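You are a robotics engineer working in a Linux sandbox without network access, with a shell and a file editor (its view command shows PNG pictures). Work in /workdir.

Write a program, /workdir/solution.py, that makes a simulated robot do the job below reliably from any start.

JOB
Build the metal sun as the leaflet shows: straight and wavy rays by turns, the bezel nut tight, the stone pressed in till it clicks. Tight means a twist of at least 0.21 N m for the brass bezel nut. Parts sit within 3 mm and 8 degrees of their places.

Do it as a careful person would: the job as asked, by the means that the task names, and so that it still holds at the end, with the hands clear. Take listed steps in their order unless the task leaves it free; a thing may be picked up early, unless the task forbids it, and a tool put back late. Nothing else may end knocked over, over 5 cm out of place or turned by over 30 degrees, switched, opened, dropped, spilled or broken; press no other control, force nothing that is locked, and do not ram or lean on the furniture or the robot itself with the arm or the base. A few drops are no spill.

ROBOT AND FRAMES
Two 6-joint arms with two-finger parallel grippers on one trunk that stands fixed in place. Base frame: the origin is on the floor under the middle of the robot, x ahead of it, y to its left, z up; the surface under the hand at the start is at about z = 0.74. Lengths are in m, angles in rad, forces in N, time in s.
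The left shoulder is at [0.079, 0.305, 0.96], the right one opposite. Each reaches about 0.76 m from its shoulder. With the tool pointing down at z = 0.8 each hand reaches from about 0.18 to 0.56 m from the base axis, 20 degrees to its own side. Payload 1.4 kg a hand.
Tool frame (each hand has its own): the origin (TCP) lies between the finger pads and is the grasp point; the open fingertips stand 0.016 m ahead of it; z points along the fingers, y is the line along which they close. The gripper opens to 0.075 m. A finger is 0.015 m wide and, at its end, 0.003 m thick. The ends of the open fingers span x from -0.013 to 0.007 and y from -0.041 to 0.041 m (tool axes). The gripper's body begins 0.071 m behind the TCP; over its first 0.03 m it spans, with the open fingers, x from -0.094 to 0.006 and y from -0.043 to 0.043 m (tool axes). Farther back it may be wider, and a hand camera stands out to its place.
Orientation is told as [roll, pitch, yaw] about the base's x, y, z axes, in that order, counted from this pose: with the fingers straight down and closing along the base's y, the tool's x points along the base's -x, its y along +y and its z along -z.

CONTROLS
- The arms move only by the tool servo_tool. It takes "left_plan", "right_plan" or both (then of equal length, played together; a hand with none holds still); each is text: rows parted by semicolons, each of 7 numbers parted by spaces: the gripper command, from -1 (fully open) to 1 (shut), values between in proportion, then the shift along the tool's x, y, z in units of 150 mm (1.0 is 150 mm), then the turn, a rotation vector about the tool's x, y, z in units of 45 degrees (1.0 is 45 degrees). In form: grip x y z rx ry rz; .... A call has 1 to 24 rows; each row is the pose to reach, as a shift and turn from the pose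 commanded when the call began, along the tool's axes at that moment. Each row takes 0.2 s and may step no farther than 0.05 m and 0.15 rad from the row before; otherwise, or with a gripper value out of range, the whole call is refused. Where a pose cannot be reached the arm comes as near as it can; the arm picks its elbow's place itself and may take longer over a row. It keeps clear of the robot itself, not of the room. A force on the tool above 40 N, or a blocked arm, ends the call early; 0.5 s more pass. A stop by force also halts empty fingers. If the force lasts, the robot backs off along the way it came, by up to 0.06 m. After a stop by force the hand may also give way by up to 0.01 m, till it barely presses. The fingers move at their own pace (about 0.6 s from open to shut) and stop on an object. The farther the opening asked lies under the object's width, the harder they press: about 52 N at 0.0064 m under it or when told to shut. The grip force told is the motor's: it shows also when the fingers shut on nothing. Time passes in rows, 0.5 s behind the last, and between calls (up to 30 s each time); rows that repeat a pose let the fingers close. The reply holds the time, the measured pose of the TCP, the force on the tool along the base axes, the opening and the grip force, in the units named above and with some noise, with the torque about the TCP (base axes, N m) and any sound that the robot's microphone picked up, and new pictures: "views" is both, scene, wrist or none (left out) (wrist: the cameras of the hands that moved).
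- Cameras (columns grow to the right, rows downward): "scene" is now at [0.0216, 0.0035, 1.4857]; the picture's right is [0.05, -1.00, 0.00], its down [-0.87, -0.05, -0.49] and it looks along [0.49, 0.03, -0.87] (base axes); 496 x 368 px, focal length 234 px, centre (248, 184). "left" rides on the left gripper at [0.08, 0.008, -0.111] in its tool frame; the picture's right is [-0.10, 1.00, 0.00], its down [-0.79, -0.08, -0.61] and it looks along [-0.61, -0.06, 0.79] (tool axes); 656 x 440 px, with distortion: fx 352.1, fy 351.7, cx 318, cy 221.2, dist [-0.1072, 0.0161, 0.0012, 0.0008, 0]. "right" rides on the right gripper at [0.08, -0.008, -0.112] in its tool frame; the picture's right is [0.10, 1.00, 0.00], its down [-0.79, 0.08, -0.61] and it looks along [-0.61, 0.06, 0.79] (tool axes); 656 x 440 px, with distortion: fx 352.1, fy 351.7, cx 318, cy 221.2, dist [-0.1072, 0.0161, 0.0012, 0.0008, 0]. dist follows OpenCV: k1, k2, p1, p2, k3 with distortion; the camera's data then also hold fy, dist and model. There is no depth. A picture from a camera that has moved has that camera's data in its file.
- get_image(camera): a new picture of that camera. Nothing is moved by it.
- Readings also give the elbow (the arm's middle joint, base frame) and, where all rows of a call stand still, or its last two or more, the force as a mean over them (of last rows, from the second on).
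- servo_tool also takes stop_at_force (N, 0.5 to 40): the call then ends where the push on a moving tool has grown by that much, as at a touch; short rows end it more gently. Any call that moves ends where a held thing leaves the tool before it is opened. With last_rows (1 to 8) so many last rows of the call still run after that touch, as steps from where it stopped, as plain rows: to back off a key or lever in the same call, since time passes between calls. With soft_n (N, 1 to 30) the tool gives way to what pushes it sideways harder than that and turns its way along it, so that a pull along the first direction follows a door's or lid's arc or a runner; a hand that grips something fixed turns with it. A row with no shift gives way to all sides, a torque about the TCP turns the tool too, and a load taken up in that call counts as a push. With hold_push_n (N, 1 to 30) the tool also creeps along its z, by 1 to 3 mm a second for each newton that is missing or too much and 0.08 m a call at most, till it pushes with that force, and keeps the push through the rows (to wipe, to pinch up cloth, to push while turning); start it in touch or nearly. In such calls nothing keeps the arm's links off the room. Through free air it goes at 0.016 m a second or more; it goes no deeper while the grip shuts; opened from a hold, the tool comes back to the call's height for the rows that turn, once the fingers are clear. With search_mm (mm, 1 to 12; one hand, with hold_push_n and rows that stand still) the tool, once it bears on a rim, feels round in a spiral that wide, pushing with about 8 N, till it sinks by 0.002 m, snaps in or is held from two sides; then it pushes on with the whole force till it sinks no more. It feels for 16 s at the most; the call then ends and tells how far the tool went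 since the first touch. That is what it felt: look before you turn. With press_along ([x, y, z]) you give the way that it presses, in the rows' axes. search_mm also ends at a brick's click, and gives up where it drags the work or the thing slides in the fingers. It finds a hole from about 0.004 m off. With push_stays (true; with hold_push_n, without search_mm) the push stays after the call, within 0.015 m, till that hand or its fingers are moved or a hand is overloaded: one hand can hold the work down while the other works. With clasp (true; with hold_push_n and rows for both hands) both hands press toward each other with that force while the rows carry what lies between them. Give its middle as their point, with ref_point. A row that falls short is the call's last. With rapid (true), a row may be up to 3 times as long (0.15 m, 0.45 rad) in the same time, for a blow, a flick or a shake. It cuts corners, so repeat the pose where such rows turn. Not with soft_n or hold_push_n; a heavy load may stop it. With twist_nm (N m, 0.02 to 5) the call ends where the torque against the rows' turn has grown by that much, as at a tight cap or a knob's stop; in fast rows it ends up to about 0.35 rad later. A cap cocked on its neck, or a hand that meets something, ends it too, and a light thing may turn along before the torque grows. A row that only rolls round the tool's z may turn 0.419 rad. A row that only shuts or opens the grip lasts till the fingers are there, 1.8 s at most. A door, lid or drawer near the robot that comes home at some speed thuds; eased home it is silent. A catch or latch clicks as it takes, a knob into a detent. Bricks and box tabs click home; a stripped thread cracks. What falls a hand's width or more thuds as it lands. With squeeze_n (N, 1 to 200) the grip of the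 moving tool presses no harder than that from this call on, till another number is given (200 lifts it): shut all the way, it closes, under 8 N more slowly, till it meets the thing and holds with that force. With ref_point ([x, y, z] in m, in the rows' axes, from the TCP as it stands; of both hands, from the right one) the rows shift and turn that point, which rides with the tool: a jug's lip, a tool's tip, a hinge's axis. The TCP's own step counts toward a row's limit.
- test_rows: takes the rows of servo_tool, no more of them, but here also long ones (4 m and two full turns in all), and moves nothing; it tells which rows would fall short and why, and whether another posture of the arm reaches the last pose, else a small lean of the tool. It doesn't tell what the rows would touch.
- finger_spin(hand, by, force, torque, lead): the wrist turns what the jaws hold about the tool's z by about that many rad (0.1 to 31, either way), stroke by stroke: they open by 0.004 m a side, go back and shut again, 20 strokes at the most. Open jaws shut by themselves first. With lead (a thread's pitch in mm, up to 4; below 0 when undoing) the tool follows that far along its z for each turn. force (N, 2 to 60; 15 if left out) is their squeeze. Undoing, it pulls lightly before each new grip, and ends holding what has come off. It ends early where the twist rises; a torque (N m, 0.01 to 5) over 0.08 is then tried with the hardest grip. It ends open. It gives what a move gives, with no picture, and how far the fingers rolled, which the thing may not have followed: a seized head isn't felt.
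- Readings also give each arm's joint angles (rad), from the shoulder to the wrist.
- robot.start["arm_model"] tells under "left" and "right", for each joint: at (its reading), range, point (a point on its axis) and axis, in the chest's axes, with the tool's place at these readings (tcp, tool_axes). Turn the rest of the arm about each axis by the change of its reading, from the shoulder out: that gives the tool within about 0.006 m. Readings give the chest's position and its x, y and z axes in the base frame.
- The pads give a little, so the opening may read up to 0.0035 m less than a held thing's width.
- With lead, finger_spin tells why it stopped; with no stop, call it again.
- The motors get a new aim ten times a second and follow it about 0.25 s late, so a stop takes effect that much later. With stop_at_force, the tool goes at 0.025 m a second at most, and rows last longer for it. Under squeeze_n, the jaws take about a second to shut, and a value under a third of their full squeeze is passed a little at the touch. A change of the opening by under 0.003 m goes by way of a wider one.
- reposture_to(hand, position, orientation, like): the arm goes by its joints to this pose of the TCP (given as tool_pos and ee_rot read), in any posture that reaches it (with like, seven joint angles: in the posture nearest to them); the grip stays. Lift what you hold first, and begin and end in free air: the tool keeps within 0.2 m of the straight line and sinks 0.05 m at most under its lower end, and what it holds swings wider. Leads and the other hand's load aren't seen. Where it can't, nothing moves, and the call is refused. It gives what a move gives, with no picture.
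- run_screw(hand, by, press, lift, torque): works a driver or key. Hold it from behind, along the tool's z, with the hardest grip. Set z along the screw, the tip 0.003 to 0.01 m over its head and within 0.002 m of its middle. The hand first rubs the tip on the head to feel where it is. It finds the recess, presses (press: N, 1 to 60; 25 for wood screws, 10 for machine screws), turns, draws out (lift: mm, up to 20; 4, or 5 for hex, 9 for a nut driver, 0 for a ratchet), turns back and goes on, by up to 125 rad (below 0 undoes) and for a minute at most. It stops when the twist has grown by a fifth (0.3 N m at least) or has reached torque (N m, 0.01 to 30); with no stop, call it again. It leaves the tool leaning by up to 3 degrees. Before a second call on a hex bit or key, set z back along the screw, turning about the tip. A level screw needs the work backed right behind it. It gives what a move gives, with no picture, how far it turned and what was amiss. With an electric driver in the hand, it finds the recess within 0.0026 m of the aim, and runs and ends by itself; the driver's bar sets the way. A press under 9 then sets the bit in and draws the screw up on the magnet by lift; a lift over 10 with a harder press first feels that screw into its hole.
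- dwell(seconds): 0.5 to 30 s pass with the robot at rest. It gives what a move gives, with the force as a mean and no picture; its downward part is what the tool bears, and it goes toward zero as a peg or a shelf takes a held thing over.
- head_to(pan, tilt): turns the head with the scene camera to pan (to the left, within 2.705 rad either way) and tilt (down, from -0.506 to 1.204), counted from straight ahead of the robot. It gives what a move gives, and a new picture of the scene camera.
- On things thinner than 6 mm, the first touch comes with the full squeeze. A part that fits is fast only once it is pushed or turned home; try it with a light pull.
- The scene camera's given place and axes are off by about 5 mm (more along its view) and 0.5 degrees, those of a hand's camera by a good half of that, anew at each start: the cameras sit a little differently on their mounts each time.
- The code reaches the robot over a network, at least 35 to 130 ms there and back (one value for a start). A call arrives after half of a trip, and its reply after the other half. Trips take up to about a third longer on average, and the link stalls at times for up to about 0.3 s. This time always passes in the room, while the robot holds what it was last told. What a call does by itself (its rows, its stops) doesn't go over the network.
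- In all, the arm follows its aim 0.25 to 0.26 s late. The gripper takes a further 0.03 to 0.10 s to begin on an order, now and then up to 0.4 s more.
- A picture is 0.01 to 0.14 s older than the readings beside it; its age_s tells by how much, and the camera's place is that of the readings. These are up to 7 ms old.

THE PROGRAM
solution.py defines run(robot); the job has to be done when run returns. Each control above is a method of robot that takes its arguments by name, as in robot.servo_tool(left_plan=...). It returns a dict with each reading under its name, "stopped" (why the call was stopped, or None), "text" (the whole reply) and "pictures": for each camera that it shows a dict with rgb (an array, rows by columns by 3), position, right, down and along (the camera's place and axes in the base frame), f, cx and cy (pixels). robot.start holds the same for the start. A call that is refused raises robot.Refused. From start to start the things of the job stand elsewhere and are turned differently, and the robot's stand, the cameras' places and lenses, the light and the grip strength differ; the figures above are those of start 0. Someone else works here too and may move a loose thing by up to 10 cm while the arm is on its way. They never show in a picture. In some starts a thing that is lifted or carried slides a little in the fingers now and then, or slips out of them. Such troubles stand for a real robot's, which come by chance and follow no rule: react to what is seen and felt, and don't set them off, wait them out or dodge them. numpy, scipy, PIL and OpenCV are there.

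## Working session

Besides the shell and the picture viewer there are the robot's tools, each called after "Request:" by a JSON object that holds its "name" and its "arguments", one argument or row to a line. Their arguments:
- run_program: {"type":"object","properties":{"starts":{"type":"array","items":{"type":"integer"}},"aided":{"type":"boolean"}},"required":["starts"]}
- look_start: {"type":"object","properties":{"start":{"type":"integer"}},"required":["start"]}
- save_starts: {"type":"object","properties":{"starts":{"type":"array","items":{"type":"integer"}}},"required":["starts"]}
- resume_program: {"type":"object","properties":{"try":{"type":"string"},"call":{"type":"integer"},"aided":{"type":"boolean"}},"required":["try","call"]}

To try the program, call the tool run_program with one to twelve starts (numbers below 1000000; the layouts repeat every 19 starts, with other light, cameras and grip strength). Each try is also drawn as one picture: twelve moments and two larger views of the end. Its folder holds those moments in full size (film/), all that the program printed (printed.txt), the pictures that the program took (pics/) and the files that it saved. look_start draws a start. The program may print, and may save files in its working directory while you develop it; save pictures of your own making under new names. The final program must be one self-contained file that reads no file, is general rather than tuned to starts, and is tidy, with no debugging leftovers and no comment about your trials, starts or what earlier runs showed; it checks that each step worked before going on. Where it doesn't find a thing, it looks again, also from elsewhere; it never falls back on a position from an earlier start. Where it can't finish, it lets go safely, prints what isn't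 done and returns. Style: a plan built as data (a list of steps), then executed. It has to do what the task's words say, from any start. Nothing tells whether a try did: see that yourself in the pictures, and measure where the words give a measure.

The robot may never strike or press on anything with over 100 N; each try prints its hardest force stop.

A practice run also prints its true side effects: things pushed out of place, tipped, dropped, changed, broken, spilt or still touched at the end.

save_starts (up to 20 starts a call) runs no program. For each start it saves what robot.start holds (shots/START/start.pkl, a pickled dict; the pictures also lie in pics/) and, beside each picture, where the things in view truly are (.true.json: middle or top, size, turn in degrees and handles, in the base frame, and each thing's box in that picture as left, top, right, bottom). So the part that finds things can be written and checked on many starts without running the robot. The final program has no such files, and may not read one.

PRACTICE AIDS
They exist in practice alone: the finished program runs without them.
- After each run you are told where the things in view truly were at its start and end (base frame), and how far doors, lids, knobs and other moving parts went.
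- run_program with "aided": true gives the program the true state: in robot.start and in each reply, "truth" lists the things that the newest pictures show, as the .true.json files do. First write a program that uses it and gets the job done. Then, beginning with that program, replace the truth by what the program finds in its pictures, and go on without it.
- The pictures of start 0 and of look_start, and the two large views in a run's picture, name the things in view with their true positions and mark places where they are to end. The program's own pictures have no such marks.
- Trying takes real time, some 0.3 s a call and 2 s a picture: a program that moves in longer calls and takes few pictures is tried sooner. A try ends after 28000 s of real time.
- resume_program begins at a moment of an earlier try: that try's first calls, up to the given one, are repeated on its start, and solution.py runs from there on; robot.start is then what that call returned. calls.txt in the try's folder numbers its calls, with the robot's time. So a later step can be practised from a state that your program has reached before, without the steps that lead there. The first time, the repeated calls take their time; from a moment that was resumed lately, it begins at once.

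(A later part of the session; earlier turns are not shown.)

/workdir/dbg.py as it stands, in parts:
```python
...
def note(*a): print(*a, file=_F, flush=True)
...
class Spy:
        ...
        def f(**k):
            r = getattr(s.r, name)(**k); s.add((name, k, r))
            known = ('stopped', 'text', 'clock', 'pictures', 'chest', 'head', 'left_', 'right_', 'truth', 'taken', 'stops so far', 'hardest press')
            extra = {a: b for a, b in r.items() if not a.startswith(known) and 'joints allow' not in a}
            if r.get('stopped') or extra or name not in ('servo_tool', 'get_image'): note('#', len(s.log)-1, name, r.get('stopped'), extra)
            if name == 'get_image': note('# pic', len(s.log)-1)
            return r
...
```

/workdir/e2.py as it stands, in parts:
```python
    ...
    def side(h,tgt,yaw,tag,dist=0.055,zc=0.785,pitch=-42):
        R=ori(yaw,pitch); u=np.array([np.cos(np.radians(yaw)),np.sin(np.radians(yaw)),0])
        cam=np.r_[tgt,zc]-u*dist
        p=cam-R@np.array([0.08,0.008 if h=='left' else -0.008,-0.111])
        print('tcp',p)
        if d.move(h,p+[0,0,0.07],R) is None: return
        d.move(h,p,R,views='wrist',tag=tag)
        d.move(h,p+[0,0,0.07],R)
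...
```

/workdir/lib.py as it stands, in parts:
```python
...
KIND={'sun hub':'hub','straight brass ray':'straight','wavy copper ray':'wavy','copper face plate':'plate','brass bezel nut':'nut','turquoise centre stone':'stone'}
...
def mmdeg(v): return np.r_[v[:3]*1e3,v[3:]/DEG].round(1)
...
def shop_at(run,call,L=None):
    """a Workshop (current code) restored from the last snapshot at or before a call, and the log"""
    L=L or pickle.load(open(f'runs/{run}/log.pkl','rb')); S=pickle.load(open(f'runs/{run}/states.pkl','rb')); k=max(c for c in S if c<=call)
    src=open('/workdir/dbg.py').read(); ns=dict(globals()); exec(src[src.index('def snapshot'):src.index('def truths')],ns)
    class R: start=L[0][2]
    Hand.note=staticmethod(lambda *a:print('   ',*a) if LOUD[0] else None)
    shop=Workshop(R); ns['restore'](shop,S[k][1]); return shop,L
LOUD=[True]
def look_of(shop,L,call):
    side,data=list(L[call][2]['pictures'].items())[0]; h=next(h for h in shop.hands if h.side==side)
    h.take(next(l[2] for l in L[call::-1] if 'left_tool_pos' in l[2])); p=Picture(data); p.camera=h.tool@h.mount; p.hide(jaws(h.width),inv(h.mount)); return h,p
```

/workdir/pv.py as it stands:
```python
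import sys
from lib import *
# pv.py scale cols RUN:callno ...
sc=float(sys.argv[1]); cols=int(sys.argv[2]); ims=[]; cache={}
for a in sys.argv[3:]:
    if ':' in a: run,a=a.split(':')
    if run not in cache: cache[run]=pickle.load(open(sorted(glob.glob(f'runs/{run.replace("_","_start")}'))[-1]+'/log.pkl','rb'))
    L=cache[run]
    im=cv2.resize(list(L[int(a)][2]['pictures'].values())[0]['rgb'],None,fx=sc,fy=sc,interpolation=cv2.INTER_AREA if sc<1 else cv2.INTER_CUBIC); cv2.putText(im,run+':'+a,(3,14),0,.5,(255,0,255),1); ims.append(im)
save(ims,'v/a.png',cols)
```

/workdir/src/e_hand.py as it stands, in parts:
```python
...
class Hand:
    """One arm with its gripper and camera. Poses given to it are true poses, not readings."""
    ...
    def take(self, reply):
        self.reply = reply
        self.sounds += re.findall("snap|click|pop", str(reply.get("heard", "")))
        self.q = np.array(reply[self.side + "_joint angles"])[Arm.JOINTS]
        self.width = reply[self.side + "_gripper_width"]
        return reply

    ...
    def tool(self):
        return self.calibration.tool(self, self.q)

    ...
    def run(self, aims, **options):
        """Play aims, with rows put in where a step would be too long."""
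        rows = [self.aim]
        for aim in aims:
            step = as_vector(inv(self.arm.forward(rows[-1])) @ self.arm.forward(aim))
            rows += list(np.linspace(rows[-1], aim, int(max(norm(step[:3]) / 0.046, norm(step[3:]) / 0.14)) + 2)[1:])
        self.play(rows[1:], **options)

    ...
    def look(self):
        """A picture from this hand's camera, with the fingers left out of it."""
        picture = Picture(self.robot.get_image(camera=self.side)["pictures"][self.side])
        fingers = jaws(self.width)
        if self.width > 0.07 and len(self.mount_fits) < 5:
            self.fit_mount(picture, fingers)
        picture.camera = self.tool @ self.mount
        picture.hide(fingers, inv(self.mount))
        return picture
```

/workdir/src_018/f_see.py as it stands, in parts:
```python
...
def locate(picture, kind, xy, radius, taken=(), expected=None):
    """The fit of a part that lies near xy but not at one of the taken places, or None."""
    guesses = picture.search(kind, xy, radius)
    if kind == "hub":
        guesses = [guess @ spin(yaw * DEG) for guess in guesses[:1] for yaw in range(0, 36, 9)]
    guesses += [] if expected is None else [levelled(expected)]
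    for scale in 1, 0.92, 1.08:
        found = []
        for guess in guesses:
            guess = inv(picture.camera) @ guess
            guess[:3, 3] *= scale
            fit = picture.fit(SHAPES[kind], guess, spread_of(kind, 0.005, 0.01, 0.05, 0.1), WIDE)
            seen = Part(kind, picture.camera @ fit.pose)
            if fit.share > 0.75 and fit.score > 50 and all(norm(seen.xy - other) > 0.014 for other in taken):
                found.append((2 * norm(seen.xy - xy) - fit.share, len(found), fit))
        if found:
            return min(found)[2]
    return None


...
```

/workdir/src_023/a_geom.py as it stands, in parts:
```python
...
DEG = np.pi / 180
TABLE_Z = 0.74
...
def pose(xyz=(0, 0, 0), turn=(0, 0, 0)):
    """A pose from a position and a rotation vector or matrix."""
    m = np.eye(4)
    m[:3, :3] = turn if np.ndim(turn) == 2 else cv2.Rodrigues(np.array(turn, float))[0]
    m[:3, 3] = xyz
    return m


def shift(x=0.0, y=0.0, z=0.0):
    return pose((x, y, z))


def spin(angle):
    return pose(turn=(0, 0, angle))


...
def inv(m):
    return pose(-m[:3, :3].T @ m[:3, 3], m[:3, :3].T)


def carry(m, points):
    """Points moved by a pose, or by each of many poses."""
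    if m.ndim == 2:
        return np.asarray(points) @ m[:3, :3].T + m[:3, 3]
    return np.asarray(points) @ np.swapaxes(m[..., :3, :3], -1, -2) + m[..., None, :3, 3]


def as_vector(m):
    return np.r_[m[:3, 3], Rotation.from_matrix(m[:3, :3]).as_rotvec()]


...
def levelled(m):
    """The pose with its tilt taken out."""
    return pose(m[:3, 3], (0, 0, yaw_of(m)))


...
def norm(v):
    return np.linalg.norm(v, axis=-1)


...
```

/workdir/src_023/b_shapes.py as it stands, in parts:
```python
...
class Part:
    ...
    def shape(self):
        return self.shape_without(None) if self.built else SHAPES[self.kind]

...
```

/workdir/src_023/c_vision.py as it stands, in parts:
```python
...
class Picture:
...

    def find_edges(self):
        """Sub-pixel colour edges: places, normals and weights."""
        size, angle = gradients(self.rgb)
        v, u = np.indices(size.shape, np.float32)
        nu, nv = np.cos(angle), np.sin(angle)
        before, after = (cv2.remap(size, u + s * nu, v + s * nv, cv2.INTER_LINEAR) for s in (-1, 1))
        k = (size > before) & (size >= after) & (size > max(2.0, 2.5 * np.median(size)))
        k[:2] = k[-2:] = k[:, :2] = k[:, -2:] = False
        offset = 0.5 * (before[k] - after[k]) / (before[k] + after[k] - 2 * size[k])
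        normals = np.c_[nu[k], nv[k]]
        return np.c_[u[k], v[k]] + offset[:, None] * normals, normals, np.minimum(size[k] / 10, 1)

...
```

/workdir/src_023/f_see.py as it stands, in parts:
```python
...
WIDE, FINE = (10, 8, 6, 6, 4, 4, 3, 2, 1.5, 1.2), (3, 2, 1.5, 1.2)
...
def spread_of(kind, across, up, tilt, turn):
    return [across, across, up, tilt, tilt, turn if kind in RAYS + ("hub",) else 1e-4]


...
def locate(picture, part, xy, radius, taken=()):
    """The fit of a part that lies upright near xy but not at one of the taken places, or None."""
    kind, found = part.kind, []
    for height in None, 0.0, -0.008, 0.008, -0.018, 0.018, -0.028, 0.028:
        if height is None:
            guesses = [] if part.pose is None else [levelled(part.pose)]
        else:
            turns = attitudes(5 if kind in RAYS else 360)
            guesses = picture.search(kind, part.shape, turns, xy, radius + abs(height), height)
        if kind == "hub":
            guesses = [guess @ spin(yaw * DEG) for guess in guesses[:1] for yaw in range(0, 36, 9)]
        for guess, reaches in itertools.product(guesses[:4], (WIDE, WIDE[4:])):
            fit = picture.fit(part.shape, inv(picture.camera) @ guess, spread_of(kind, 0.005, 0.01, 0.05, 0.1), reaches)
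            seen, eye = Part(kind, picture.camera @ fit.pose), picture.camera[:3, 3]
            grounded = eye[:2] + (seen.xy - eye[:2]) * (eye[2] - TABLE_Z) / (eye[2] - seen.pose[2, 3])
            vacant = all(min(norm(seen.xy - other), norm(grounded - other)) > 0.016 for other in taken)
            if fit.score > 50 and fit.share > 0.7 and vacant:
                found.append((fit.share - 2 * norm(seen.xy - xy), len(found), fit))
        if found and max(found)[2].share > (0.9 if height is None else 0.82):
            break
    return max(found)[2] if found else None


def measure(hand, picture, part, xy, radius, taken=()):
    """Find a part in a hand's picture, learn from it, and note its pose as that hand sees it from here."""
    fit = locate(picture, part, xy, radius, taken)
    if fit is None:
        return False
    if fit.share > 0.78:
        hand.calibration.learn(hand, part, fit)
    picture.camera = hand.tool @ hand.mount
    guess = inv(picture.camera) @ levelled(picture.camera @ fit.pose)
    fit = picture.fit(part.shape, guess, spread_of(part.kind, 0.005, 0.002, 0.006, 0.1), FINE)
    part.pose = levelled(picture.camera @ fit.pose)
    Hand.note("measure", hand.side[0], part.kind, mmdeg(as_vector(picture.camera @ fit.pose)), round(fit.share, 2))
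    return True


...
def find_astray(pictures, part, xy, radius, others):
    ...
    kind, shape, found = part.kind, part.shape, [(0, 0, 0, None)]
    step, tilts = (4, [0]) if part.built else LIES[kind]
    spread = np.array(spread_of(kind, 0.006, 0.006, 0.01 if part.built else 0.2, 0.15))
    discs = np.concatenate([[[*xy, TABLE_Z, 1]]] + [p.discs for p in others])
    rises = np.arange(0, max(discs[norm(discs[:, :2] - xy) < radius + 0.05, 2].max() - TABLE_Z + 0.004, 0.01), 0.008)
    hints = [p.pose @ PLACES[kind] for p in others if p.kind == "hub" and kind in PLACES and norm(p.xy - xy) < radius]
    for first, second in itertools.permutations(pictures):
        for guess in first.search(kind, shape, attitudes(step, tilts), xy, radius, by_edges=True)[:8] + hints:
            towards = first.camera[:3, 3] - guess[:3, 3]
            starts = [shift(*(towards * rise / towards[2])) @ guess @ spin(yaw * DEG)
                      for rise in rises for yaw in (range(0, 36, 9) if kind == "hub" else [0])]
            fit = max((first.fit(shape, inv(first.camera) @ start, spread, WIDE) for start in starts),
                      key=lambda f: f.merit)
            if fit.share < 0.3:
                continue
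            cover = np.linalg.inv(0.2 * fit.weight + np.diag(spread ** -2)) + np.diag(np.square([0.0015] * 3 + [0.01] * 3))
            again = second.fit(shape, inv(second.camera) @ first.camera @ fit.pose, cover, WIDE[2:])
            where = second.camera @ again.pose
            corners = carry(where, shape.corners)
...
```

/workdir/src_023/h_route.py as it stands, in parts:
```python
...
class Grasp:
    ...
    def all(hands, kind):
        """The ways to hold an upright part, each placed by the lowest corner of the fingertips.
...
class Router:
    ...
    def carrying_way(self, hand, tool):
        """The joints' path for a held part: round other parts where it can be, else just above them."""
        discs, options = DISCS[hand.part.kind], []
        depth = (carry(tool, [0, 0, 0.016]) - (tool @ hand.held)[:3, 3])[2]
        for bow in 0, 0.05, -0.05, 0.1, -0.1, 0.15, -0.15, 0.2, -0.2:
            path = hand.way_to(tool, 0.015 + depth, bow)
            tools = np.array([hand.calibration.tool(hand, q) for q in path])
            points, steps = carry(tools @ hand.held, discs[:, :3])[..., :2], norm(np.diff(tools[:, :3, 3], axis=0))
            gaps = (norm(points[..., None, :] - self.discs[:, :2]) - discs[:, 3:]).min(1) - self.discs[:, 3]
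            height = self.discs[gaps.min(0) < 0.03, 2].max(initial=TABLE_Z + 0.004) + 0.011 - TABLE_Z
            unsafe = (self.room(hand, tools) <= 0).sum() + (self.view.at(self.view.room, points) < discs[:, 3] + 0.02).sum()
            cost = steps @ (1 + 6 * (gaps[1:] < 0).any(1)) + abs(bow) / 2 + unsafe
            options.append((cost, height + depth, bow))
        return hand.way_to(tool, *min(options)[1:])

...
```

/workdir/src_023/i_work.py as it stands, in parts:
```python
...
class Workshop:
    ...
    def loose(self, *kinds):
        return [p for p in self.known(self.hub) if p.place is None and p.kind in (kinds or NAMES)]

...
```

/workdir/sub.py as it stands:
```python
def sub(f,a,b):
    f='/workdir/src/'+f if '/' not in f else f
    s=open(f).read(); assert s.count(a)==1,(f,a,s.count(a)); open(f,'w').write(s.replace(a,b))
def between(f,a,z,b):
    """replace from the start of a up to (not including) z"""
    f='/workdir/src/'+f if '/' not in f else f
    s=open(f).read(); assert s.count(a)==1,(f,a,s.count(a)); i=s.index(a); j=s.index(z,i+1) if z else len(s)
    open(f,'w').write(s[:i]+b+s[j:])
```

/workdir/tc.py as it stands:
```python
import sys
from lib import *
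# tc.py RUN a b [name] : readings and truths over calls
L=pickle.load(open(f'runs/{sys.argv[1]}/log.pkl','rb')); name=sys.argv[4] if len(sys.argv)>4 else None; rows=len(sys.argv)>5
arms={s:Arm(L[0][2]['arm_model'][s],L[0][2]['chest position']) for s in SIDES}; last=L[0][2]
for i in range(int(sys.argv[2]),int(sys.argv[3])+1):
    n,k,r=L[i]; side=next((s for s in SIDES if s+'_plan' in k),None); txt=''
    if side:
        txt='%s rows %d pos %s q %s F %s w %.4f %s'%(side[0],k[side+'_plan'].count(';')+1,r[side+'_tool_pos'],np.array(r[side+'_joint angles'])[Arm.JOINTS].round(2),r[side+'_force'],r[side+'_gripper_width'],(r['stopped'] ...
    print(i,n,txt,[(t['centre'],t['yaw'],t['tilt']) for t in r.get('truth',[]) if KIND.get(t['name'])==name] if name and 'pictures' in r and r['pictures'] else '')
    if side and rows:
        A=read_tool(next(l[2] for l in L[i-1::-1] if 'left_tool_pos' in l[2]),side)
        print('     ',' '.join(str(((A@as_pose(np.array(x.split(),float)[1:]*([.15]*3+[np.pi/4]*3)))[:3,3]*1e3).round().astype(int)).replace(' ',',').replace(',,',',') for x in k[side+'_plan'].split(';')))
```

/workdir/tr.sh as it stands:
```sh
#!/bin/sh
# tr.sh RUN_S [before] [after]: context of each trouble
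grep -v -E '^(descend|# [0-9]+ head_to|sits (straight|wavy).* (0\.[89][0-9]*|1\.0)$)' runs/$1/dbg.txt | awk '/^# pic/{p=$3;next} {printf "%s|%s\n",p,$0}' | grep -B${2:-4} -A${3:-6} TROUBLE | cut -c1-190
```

```bash
cd /workdir && cat > t33.py <<'E'
from lib import *
shop,L0=shop_at('023_start29',146); LOUD[0]=False
L=pickle.load(open('runs/025_start29/log.pkl','rb'))
h=shop.hands[0]; ray=min(shop.loose('straight'),key=lambda p:norm(p.xy-[.611,.242]))
for i,(n,k,r) in enumerate(L):
    if n=='get_image':
        h,p=look_of(shop,L,i); f=locate(p,ray,ray.xy,.04)
        print(i,L[i-1][0],h.q.round(3),h.reply['left_force'],h.reply['left_moment'],(h.tool[:3,3]*1e3).round(1),'seen',None if f is None else (mmdeg(as_vector(p.camera@f.pose)),round(f.share,2)))
E
./py t33.py
```

```text
1 start [0.209 1.333 0.52  1.168 2.089 1.159] [5.6, -2.4, 1.1] [-0.03, 0.12, -0.04] [612.3 233.7 775.8] seen (array([581.3, 226.2, 713.9,   2.9,   4.1,  57.2]), np.float64(0.92))
3 dwell [0.209 1.332 0.534 1.152 2.089 1.159] [5.3, -1.6, 0.7] [0.02, 0.06, 0.02] [612.8 233.6 772.9] seen (array([615.4, 218.5, 740.3,  -0. ,  -0.1,  57.1]), np.float64(0.93))
5 dwell [0.209 1.332 0.534 1.152 2.089 1.159] [5.1, -1.2, 0.0] [-0.01, 0.04, 0.0] [612.8 233.6 772.9] seen (array([615.7, 218.7, 740.3,  -0.1,  -0.1,  57.1]), np.float64(0.94))
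7 servo_tool [0.209 1.326 0.548 1.15  2.089 1.159] [3.3, -0.7, -0.6] [-0.03, 0.04, -0.01] [610.9 234.  772.2] seen (array([616.2, 218.5, 741.1,  -0.1,  -0.1,  57.1]), np.float64(0.95))
9 servo_tool [0.211 1.333 0.536 1.15  2.089 1.159] [2.6, -0.8, 0.5] [-0.03, 0.0, 0.0] [612.4 232.5 771.8] seen (array([616.2, 217.4, 740.6,   0. ,   0. ,  57. ]), np.float64(0.89))
11 servo_tool [0.211 1.274 0.67  1.072 2.089 1.161] [-3.8, 1.6, 0.4] [-0.04, -0.01, -0.03] [607.5 233.5 768. ] seen (array([615.7, 217.6, 740.8,  -0.2,  -0.2,  57. ]), np.float64(0.9))
13 servo_tool [0.213 1.244 0.731 1.04  2.091 1.162] [6.5, -2.1, -0.9] [0.01, 0.04, -0.04] [604.2 233.5 767.9] seen (array([612.8, 218.3, 740.7,  -0.1,  -0.3,  56.9]), np.float64(0.92))
15 servo_tool [0.218 1.18  0.866 0.981 2.091 1.169] [4.2, -1.5, -1.9] [-0.01, 0.06, -0.02] [592.1 233.2 765.8] seen (array([611.3, 219.4, 739.4,   0.1,  -0.1,  56.8]), np.float64(0.98))
17 servo_tool [0.218 1.196 0.773 1.016 2.091 1.169] [1.6, -0.3, 0.2] [-0.04, 0.01, -0.01] [607.  229.9 782.4] seen (array([612. , 219.7, 739.8,   0.1,  -0.1,  57. ]), np.float64(0.93))
19 servo_tool [0.216 1.232 0.696 1.051 2.091 1.169] [-1.5, 0.0, 0.6] [-0.02, 0.04, -0.02] [613.2 229.7 783.9] seen (array([613.6, 220.4, 740.4,   0.3,   0. ,  57.1]), np.float64(0.94))
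21 servo_tool [0.215 1.274 0.616 1.093 2.091 1.168] [-7.8, 1.8, 0.7] [-0.04, -0.05, 0.06] [616.6 229.5 782.8] seen (array([614.5, 220.9, 739.5,   0.5,   0.2,  57.1]), np.float64(0.95))
23 servo_tool [0.215 1.347 0.473 1.166 2.091 1.168] [4.1, -1.7, 1.3] [-0.05, 0.01, 0.01] [621.4 228.5 781.8] seen (array([615.9, 220.5, 739.7,   0.6,   0.3,  57.1]), np.float64(0.92))
25 dwell [0.215 1.347 0.483 1.166 2.091 1.168] [4.4, -1.1, -0.6] [0.02, 0.05, 0.0] [619.1 229.  778.9] seen (array([618. , 219.8, 741.1,   0.3,  -0. ,  57.1]), np.float64(0.93))
27 servo_tool [0.215 1.281 0.642 1.066 2.093 1.168] [-5.2, 1.0, 0.0] [0.0, -0.06, 0.0] [615.  230.2 772.6] seen (array([623.7, 218.8, 746.7,  -0.8,  -1.3,  57.1]), np.float64(0.91))
```

```bash
cd /workdir
cat > e1.py <<'E'
from sub import *
sub('e_hand.py','''        """A picture from this hand's camera, with the fingers left out of it."""
''','''        """A picture from this hand's camera, once the arm is at rest, with the fingers left out of it."""
        self.take(self.robot.dwell(seconds=0.5))
''')
sub('e_hand.py','''            rows += list(np.linspace(rows[-1], aim, int(max(norm(step[:3]) / 0.046, norm(step[3:]) / 0.14)) + 2)[1:])
''','''            count = max(norm(step[:3]) / 0.046, norm(step[3:]) / 0.14, np.abs(aim - rows[-1]).max() / 0.15)
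            rows += list(np.linspace(rows[-1], aim, int(count) + 2)[1:])
''')
between('f_see.py','''    guess = inv(picture.camera) @ levelled(picture.camera @ fit.pose)
''','''    Hand.note("measure"''','''    seen, spread = levelled(picture.camera @ fit.pose), spread_of(part.kind, 0.005, 0.002, 0.006, 0.1)
    fit = max((picture.fit(part.shape, inv(picture.camera) @ guess, spread, FINE)
               for guess in (seen, picture.slid_to(seen, TABLE_Z))), key=lambda f: f.score)
    if abs((picture.camera @ fit.pose)[2, 3] - TABLE_Z) > 0.007:
        Hand.note("OFF THE TABLE", hand.side[0], part.kind, mmdeg(as_vector(picture.camera @ fit.pose)), round(fit.share, 2))
        return False
    part.pose = levelled(picture.camera @ fit.pose)
''')
sub('c_vision.py','''    def find_edges(self):''','''    def slid_to(self, where, height):
        """A pose (base frame) moved along its line of sight to this height."""
        towards = self.camera[:3, 3] - where[:3, 3]
        return shift(*(towards * (height - where[2, 3]) / towards[2])) @ where

    def find_edges(self):''')
sub('f_see.py','''            towards = first.camera[:3, 3] - guess[:3, 3]
            starts = [shift(*(towards * rise / towards[2])) @ guess @ spin(yaw * DEG)
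''','''            starts = [first.slid_to(guess, guess[2, 3] + rise) @ spin(yaw * DEG)
''')
sub('f_see.py','''            seen, eye = Part(kind, picture.camera @ fit.pose), picture.camera[:3, 3]
            grounded = eye[:2] + (seen.xy - eye[:2]) * (eye[2] - TABLE_Z) / (eye[2] - seen.pose[2, 3])
            vacant = all(min(norm(seen.xy - other), norm(grounded - other)) > 0.016 for other in taken)
''','''            seen = Part(kind, picture.camera @ fit.pose)
            grounded = picture.slid_to(shift(*seen.xy, seen.pose[2, 3]), TABLE_Z)[:2, 3]
            vacant = all(min(norm(seen.xy - other), norm(grounded - other)) > 0.016 for other in taken)
''')
sub('h_route.py','''            unsafe = (self.room''','''            dip = max(TABLE_Z + 0.012 - carry(tools @ hand.held, hand.part.shape.corners)[..., 2].min(), 0)
            unsafe = (self.room''')
sub('h_route.py','''            options.append((cost, height + depth, bow))
''','''            options.append((cost, height + depth + dip, bow, dip))
        Hand.note("carry", np.round(min(options), 3))
        options = [o[:3] for o in options]
''')
E
cat sub.py; ./py e1.py; sed -n 36,56p src/f_see.py
cat > t34.py <<'E'
from lib import *
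for run,pic,kind in (('023_start19',432,'nut'),('023_start31',414,'nut'),('023_start29',146,'straight'),('023_start26',118,'straight'),('023_start26',115,'straight'),('023_start25',323,'wavy')):
    shop,L=shop_at(run,pic); h,p=look_of(shop,L,pic)
    aim=carry(h.tool,[0,0,.04])[:2]
    t=min((t for t in L[pic][2]['truth'] if KIND.get(t['name'])==kind),key=lambda t:norm(t['centre'][:2]-aim))
    part=min(shop.loose(kind),key=lambda p:norm(p.xy-aim)); print(run,pic,t['centre'],part.xy)
    print(measure(h,p,part,aim,.04)); del L
E
./py t34.py
```

```text
def sub(f,a,b):
    f='/workdir/src/'+f if '/' not in f else f
    s=open(f).read(); assert s.count(a)==1,(f,a,s.count(a)); open(f,'w').write(s.replace(a,b))
def between(f,a,z,b):
    """replace from the start of a up to (not including) z"""
    f='/workdir/src/'+f if '/' not in f else f
    s=open(f).read(); assert s.count(a)==1,(f,a,s.count(a)); i=s.index(a); j=s.index(z,i+1) if z else len(s)
    open(f,'w').write(s[:i]+b+s[j:])
            if fit.score > 50 and fit.share > 0.7 and vacant:
                found.append((fit.share - 2 * norm(seen.xy - xy), len(found), fit))
        if found and max(found)[2].share > (0.9 if height is None else 0.82):
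            break
    return max(found)[2] if found else None


def measure(hand, picture, part, xy, radius, taken=()):
    """Find a part in a hand's picture, learn from it, and note its pose as that hand sees it from here."""
    fit = locate(picture, part, xy, radius, taken)
    if fit is None:
        return False
    if fit.share > 0.78:
        hand.calibration.learn(hand, part, fit)
    picture.camera = hand.tool @ hand.mount
    seen, spread = levelled(picture.camera @ fit.pose), spread_of(part.kind, 0.005, 0.002, 0.006, 0.1)
    fit = max((picture.fit(part.shape, inv(picture.camera) @ guess, spread, FINE)
               for guess in (seen, picture.slid_to(seen, TABLE_Z))), key=lambda f: f.score)
    if abs((picture.camera @ fit.pose)[2, 3] - TABLE_Z) > 0.007:
        Hand.note("OFF THE TABLE", hand.side[0], part.kind, mmdeg(as_vector(picture.camera @ fit.pose)), round(fit.share, 2))
        return False
023_start19 432 [0.447, -0.344, 0.748] [ 0.436 -0.341]
    measure r nut [ 435.6 -342.2  740.9    0.     0.    -0. ] 0.86
True
023_start31 414 [0.414, -0.235, 0.748] [ 0.359 -0.224]
    measure r nut [ 406.5 -230.4  739.6   -0.    -0.1    0. ] 0.92
True
023_start29 146 [0.611, 0.242, 0.745] [0.626 0.244]
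    OFF THE TABLE l straight [583.1 227.6 713.3  -0.    0.2  57. ] 0.85
False
023_start26 118 [0.553, -0.059, 0.745] [0.49  0.187]
    measure r straight [567.6 -81.  736.8   0.   -0.  139.2] 0.97
True
023_start26 115 [0.553, -0.059, 0.745] [0.49  0.187]
    OFF THE TABLE r straight [575.2 -71.  749.2  -0.1  -0.  139.6] 0.95
False
023_start25 323 [0.572, -0.062, 0.745] [ 0.568 -0.061]
    OFF THE TABLE l wavy [579.3 -44.3 764.2  -0.   -0.1 -77.6] 0.58
False
```

```bash
cd /workdir && ./py tc.py 023_start30 503 512 nut rows | cut -c1-260; sh tr.sh 023_start30 7 2 | cut -c1-170 | tail -50
```

```text
503 get_image  [([0.294, -0.364, 0.748], -173.0, 0)]
504 servo_tool r rows 13 pos [0.1592, -0.4214, 0.9524] q [-0.87 -0.23  2.14  1.27  1.58  0.01] F [-0.6, 1.6, -1.8] w 0.0750  
      [,323,-155,846] [,303,-181,857] [,289,-205,866] [,274,-229,876] [,260,-254,886] [,245,-279,896] [,231,-303,905] [,216,-327,915] [,206,-352,929] [,191,-376,939] [,176,-400,945] [,162,-425,955] [,162,-425,955]
505 head_to  [([0.294, -0.364, 0.748], -173.0, 0)]
506 servo_tool r rows 8 pos [0.2945, -0.3577, 0.7937] q [-0.35  0.32  2.28  0.57  1.57  0.62] F [0.8, -0.6, 2.0] w 0.0499  
      [,184,-407,922] [,206,-397,899] [,227,-386,875] [,249,-375,852] [,277,-367,831] [,299,-357,807] [,293,-354,788] [,293,-354,788]
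507 get_image  [([0.294, -0.364, 0.748], -173.0, 0)]
508 servo_tool r rows 9 pos [0.2902, -0.3598, 0.7661] q [-0.36  0.4   2.32  0.45  1.57  0.61] F [-0.6, -0.8, 1.3] w 0.0499  
      [,297,-364,790] [,297,-364,790] [,290,-362,778] [,290,-362,775] [,290,-362,772] [,290,-362,770] [,290,-362,767] [,290,-361,766] [,290,-361,766]
509 servo_tool r rows 3 pos [0.2902, -0.3597, 0.7661] q [-0.36  0.4   2.32  0.45  1.57  0.61] F [1.3, -1.5, -1.4] w 0.0294 stopped in row 1 (right hand): the force on the tool passed  
      [,290,-360,766] [,290,-360,766] [,290,-360,766]
510 servo_tool r rows 3 pos [0.2904, -0.3597, 0.7661] q [-0.36  0.4   2.32  0.45  1.57  0.61] F [-0.8, 0.6, -0.2] w 0.0403  
      [,290,-360,766] [,290,-360,766] [,290,-360,766]
511 servo_tool r rows 5 pos [0.2894, -0.3591, 0.796] q [-0.36  0.3   2.29  0.58  1.57  0.61] F [0.1, -0.9, -1.4] w 0.0403  
      [,293,-361,778] [,293,-361,786] [,293,-361,793] [,293,-361,801] [,293,-361,801]
512 servo_tool r rows 9 pos [0.1614, -0.422, 0.9555] q [-0.87 -0.24  2.14  1.27  1.58  0.02] F [1.7, -0.9, -0.9] w 0.0403  
      [,288,-359,814] [,288,-358,831] [,261,-367,849] [,240,-378,870] [,224,-391,894] [,202,-403,915] [,180,-413,935] [,159,-423,956] [,159,-423,956]
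190|sits straight [-0.4  1.1 -0.2 -0.1  0.1  0.7] 0.46
192|sun [ 2.2 -0.6  0.7 -0.2 -0.2 -0.4] 0.87 2336
192|sits straight [-0.6  1.   0.3 -0.1 -0.3 -0.1] 0.3
192|TROUBLE not seated: straight ray
192|===== put a straight ray into pocket 7 192
192|survey 10 [7.2 7.8] ['straight']
--
256|sun [ 1.9  0.5  0.9  0.3 -0.1 -0.2] 0.96 2636
258|sun [ 0.8 -0.9 -0.2 -0.3  0.1 -0.2] 0.97 2924
258|===== put a straight ray into pocket 9 258
258|survey 10 [7.6 7.8] []
262|measure r straight [376.3  97.  740.4   0.   -0.   -7.4] 0.99
262|take r straight 12 0.0 0.018 0.0171
268|held straight [-0.6 -0.7  0.1  0.5  0.8  3.4] 0.32 91 116
268|TROUBLE the straight ray isn't seen between the fingers
268|===== put a straight ray into pocket 9 268
268|put away straight 0 [ 347. -300.  740.    0.    0.  -80.]
--
290|SUNK 0 0 9.6 10.5 [-1.6, -0.9, 6.0]
295|sun [ 1.6  0.5  1.2 -0.  -0.5 -0.1] 0.95 2870
297|sun [ 0.3 -1.1 -0.2 -0.1  0.4 -0.4] 0.97 3045
297|===== put a wavy ray into pocket 2 297
297|survey 9 [7.7 6.7] []
302|measure r wavy [ 475.5 -196.4  740.1   -0.    -0.1   73.7] 0.96
302|take r wavy 0 0.0 0.02 0.0
302|TROUBLE the fingers didn't close on the wavy ray
302|===== put a wavy ray into pocket 2 304
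302|survey 9 [7.3 6.5] ['wavy']
--
501|sits straight [0.9 0.  0.  0.  0.4 0.2] 0.73
503|sun [ 0.4  0.9 -0.4 -0.2  0.2  0.1] 0.95 3602
503|sits plate [-0.   0.   0.3  0.1  0.7  0. ] 0.67
503|===== start the bezel nut on the stud 503
503|survey 3 [8.7 3.3] []
507|measure r nut [ 297.7 -363.2  742.6   -0.    -0.     0.1] 0.97
507|# 509 servo_tool stopped in row 1 (right hand): the force on the tool passed its limit at 40 N (the readings are from after the stop); the commanded pose is now the m
507|TROUBLE the right arm was stopped in row 1 (right hand): the force on the tool passed its limit at 40 N (the readings are from after the stop); the commanded pose is 
507|===== start the bezel nut on the stud 509
507|survey 3 [8.7 3.3] []
--
654|sun [ 0.8  0.6  0.4 -0.   0.6  0.1] 0.93 3659
654|sits plate [ 0.   0.   0.4  0.7 -0.4  0. ] 0.58
654|sits nut [-0.  -0.   1.   0.5 -1.   0. ] 0.92
654|===== set the stone on the bezel 654
654|survey 2 [8.7 3.3] []
658|measure r stone [ 412.8 -268.6  739.    -0.1   -0.    -0. ] 0.95
658|take r stone 0 0.0 0.026 0.0
658|TROUBLE the fingers didn't close on the stone
658|===== set the stone on the bezel 662
658|survey 2 [8.7 3.3] ['stone']
```

```bash
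cd /workdir && for r in 20 33; do grep -v -E '^(descend|# [0-9]+ head_to|sits (straight|wavy).* (0\.[89][0-9]*|1\.0)$)' runs/023_start$r/dbg.txt | awk '/^# pic/{p=$3;next} {printf "%s|%s\n",p,$0}' | grep -B44 -A2 "go into" | grep -v "|sun\||held" | cut -c1-150; echo; done
```

```text
659|# 669 reposture_to None {}
670|MISS [-0.7  4.3 17.2  0.2  0.3 -2.2]
670|# 671 servo_tool None {'right hand out of reach, approached as far as the arm can': 'row 1 (row 1: joint 6 at its end (1 is at the shoulder); shor
670|# 672 reposture_to None {}
670|# 673 servo_tool None {'right hand out of reach, approached as far as the arm can': 'row 1 (row 1: joint 6 at its end (1 is at the shoulder); shor
670|# 674 reposture_to None {}
670|# 675 servo_tool None {'right hand out of reach, approached as far as the arm can': 'row 1 (row 1: joint 6 at its end (1 is at the shoulder); shor
670|# 676 reposture_to None {}
670|# 677 servo_tool None {'right hand out of reach, approached as far as the arm can': 'row 1 (row 1: joint 6 at its end (1 is at the shoulder); shor
670|# 678 reposture_to None {}
670|# 679 servo_tool None {'right hand out of reach, approached as far as the arm can': 'row 1 (row 1: joint 6 at its end (1 is at the shoulder); shor
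670|# 680 reposture_to None {}
681|MISS [-0.5  4.6 16.8  0.2  0.2 -2.3]
681|# 682 servo_tool None {'right hand out of reach, approached as far as the arm can': 'row 1 (row 1: joint 6 at its end (1 is at the shoulder); shor
681|# 683 reposture_to None {}
681|# 684 servo_tool None {'right hand out of reach, approached as far as the arm can': 'row 1 (row 1: joint 6 at its end (1 is at the shoulder); shor
681|# 685 reposture_to None {}
681|# 686 servo_tool None {'right hand out of reach, approached as far as the arm can': 'row 1 (row 1: joint 6 at its end (1 is at the shoulder); shor
681|# 687 reposture_to None {}
681|# 688 servo_tool None {'right hand out of reach, approached as far as the arm can': 'row 1 (row 1: joint 6 at its end (1 is at the shoulder); shor
681|# 689 reposture_to None {}
681|# 690 servo_tool None {'right hand out of reach, approached as far as the arm can': 'row 1 (row 1: joint 6 at its end (1 is at the shoulder); shor
681|# 691 reposture_to None {}
692|MISS [-0.5  4.9 16.6  0.4  0.3 -2.3]
692|# 693 servo_tool None {'right hand out of reach, approached as far as the arm can': 'row 1 (row 1: joint 6 at its end (1 is at the shoulder); shor
692|# 694 reposture_to None {}
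692|# 695 servo_tool None {'right hand out of reach, approached as far as the arm can': 'row 1 (row 1: joint 6 at its end (1 is at the shoulder); shor
692|# 696 reposture_to None {}
692|# 697 servo_tool None {'right hand out of reach, approached as far as the arm can': 'row 1 (row 1: joint 6 at its end (1 is at the shoulder); shor
692|# 698 reposture_to None {}
692|# 699 servo_tool None {'right hand out of reach, approached as far as the arm can': 'row 1 (row 1: joint 6 at its end (1 is at the shoulder); shor
692|# 700 reposture_to None {}
692|# 701 servo_tool None {'right hand out of reach, approached as far as the arm can': 'row 1 (row 1: joint 6 at its end (1 is at the shoulder); shor
692|# 702 reposture_to None {}
703|MISS [-0.5  5.1 16.5  0.1  0.4 -2.3]
703|SUNK 0.5 -0.9 16.5 11.1 [-0.7, 0.2, 4.4]
703|TROUBLE the wavy ray doesn't go into its place
703|===== put a wavy ray into pocket 4 705
703|put away wavy 0 [ 394.  -220.   740.8    0.     0.    20. ]

180|MISS [ 3.5  0.  20.   0.7  3.   0.1]
182|MISS [-2.5 -0.8 10.4  1.5  1.1 -0.3]
185|MISS [ 0.2 -0.2  8.1 -0.3  0.6  0.3]
185|SUNK 0 0 8.1 4.1 [-1.9, 0.7, 4.5]
189|MISS [ 0.9  2.9 18.  -0.7  0.3  0.2]
192|MISS [-0.9 -1.6  9.2  0.8 -0.3  0. ]
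195|MISS [ 0.2 -1.1  8.6 -0.3 -0.   0.1]
197|MISS [-1.   0.6 10.  -0.   0.2  0.1]
197|SUNK 0 0 10.0 6.1 [-1.4, 0.2, 5.6]
201|MISS [-0.   2.1 14.6 -1.  -4.3  0.5]
204|MISS [ 2.5 -0.8  9.  -1.5 -1.7 -0.1]
209|MISS [-3.7 -0.7 10.3  1.1  2.   0.3]
212|MISS [ 0.1  0.5 11.8  2.   2.1 -0.1]
212|SUNK 0.5 0.9 11.8 8.2 [-1.1, 1.0, 5.6]
216|MISS [ 2.   2.4 18.4 -0.1  2.2  0. ]
220|MISS [-1.7 -1.6 10.4  0.7 -0.1 -0. ]
222|MISS [-0.4  0.1  9.3 -0.2  0.4  0.1]
222|SUNK 0.5 -0.9 9.3 5.3 [-1.5, 1.4, 4.4]
222|TROUBLE the straight ray doesn't go into its place
222|===== put a straight ray into pocket 5 224
222|put away straight 0 [ 488.  140.  740.   -0.   -0. -120.]
```

```bash
cd /workdir; git status 2>/dev/null | head -3; ./py tc.py 023_start33 179 198 | cut -c1-150; awk '/^# pic/{p=$3;next} {printf "%s|%s\n",p,$0}' runs/023_start33/dbg.txt | awk -F'|' '$1>=172 && $1<=198' | cut -c1-130;  ./py pv.py 1 3 023_33:180 185 197 212 222 227
```

```text
179 servo_tool l rows 21 pos [0.4572, 0.2402, 0.7767] q [0.12 0.68 1.74 0.6  1.74 1.09] F [0.4, -0.3, 0.4] w 0.0173  
180 get_image  
181 servo_tool l rows 9 pos [0.4612, 0.2444, 0.7674] q [0.1  0.74 1.68 0.64 1.7  1.07] F [-1.1, 0.7, 0.2] w 0.0173  
182 get_image  
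183 servo_tool l rows 9 pos [0.4599, 0.2415, 0.766] q [0.1  0.76 1.64 0.69 1.7  1.08] F [-0.2, 0.1, 0.2] w 0.0173  
184 servo_tool l rows 9 pos [0.4604, 0.2411, 0.7653] q [0.1  0.76 1.64 0.68 1.7  1.08] F [0.5, 0.3, 0.2] w 0.0173  
185 get_image  
186 servo_tool l rows 8 pos [0.4602, 0.2417, 0.7609] q [0.1  0.77 1.64 0.67 1.7  1.08] F [-1.9, 0.7, 4.5] w 0.0173  
187 servo_tool l rows 3 pos [0.4599, 0.2415, 0.7661] q [0.1  0.76 1.64 0.69 1.7  1.08] F [1.8, 0.1, -2.5] w 0.0173  
188 servo_tool l rows 6 pos [0.4621, 0.2407, 0.7755] q [0.1  0.74 1.63 0.71 1.69 1.08] F [-0.2, 0.3, 1.7] w 0.0173  
189 get_image  
190 servo_tool l rows 9 pos [0.4615, 0.2443, 0.767] q [0.09 0.75 1.66 0.66 1.68 1.06] F [-0.3, 0.6, 0.4] w 0.0173  
191 servo_tool l rows 9 pos [0.46, 0.244, 0.7666] q [0.09 0.75 1.66 0.66 1.68 1.07] F [0.2, 0.2, 0.2] w 0.0173  
192 get_image  
193 servo_tool l rows 9 pos [0.4612, 0.2416, 0.7676] q [0.1  0.75 1.65 0.67 1.69 1.07] F [1.7, 0.0, -0.5] w 0.0173  
194 servo_tool l rows 9 pos [0.4598, 0.242, 0.7662] q [0.1  0.76 1.64 0.68 1.69 1.08] F [1.6, 0.2, -0.7] w 0.0173  
195 get_image  
196 servo_tool l rows 9 pos [0.4613, 0.2419, 0.7679] q [0.1  0.76 1.64 0.68 1.68 1.07] F [0.2, -0.1, 0.9] w 0.0173  
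197 get_image  
198 servo_tool l rows 9 pos [0.4602, 0.2417, 0.7612] q [0.1  0.77 1.65 0.66 1.69 1.07] F [-1.4, 0.2, 5.6] w 0.0173  
172|measure l straight [460.3 -32.3 738.9   0.1   0.3 161.9] 0.95
172|descend [ 1.7 -1.9  2.  -0.2 -0.2 -0.2] [-0. -1. 10. -3.  0.  1.]
172|descend [-0.3  1.5  1.2 -0.   0.2  0.1] [ 0.  0.  8. -3.  1.  1.]
172|descend [-0.1  1.1  1.2 -0.1  0.1 -0.2] [ 1.  2.  7. -3.  2.  2.]
172|take l straight 12 0.4 0.018 0.0173
180|held straight [2.1 0.2 2.1 1.1 2.8 0. ] 0.75 239 278
180|sun [ 1.8 -2.1 -0.3 -0.5  0.2  0.3] 0.91 761
180|MISS [ 3.5  0.  20.   0.7  3.   0.1]
180|descend [ 0.5 -0.2 -0.3 -0.   0.1 -0.1] [-0. -1.  1. -1.  0.  0.]
182|held straight [ 2.6  0.2  2.5  2.   3.9 -0. ] 0.88 239 307
182|sun [-3.1  0.7 -0.8  0.5 -0.2  0.2] 0.88 785
182|MISS [-2.5 -0.8 10.4  1.5  1.1 -0.3]
182|descend [-0.8  0.4 -0.5 -0.1  0.1  0.2] [ 0. -1.  0. -0.  1. -0.]
182|descend [-0.3 -0.3 -1.1  0.2 -0.1  0.2] [-0. -1. -0.  1. -1. -2.]
185|held straight [ 2.5  0.3  2.6  1.8  4.4 -0.1] 0.89 241 312
185|sun [ 0.  -0.1  0.5 -0.  -0.1 -0.1] 0.87 712
185|MISS [ 0.2 -0.2  8.1 -0.3  0.6  0.3]
185|SUNK 0 0 8.1 4.1 [-1.9, 0.7, 4.5]
189|held straight [2.6 0.1 2.5 1.1 4.2 0. ] 0.87 272 313
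189|sun [ 2.   0.2 -0.6 -0.1  0.5  0. ] 0.91 791
189|MISS [ 0.9  2.9 18.  -0.7  0.3  0.2]
189|descend [ 1.5  0.9  0.2 -0.  -0.1 -0. ] [ 0. -2.  2.  1. -0. -2.]
189|descend [-0.4  0.2 -0.1  0.1  0.1  0.2] [ 0. -2.  2.  0. -1. -3.]
192|held straight [ 2.6  0.3  2.7  1.7  4.1 -0.1] 0.9 241 299
192|sun [-1.4 -0.3  0.6  0.1 -0.5  0.1] 0.89 753
192|MISS [-0.9 -1.6  9.2  0.8 -0.3  0. ]
192|descend [ 0.4 -0.7  0.5 -0.3 -0.3 -0.2] [ 0. -1.  1.  3.  1. -2.]
192|descend [-0.4 -0.2 -0.4 -0.1  0.1  0. ] [ 1. -1.  1.  3.  1. -2.]
195|held straight [ 2.5  0.2  2.6  1.4  4.3 -0. ] 0.91 249 325
195|sun [-0.5 -0.6  0.4 -0.1 -0.  -0. ] 0.88 738
195|MISS [ 0.2 -1.1  8.6 -0.3 -0.   0.1]
195|descend [ 0.2  0.3  0.3 -0.2 -0.  -0. ] [ 1. -1.  1.  3.  2. -1.]
197|held straight [ 2.4  0.2  2.6  1.4  4.4 -0. ] 0.89 240 312
197|sun [-0.3  0.7 -0.5  0.   0.2 -0.1] 0.87 736
197|MISS [-1.   0.6 10.  -0.   0.2  0.1]
197|SUNK 0 0 10.0 6.1 [-1.4, 0.2, 5.6]Traceback (most recent call last):
  File "/workdir/pv.py", line 9, in <module>
    im=cv2.resize(list(L[int(a)][2]['pictures'].values())[0]['rgb'],None,fx=sc,fy=sc,interpolation=cv2.INTER_AREA if sc<1 else cv2.INTER_CUBIC); cv2.putText(im,run+':'+a,(3,14),0,.5,(255,0,255),1); ims.append(im)
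                  ~~~~~~~~~~~~~~~~~~~~~~~~~~~~~~~~~~~~~~~^^^
IndexError: list index out of range
```

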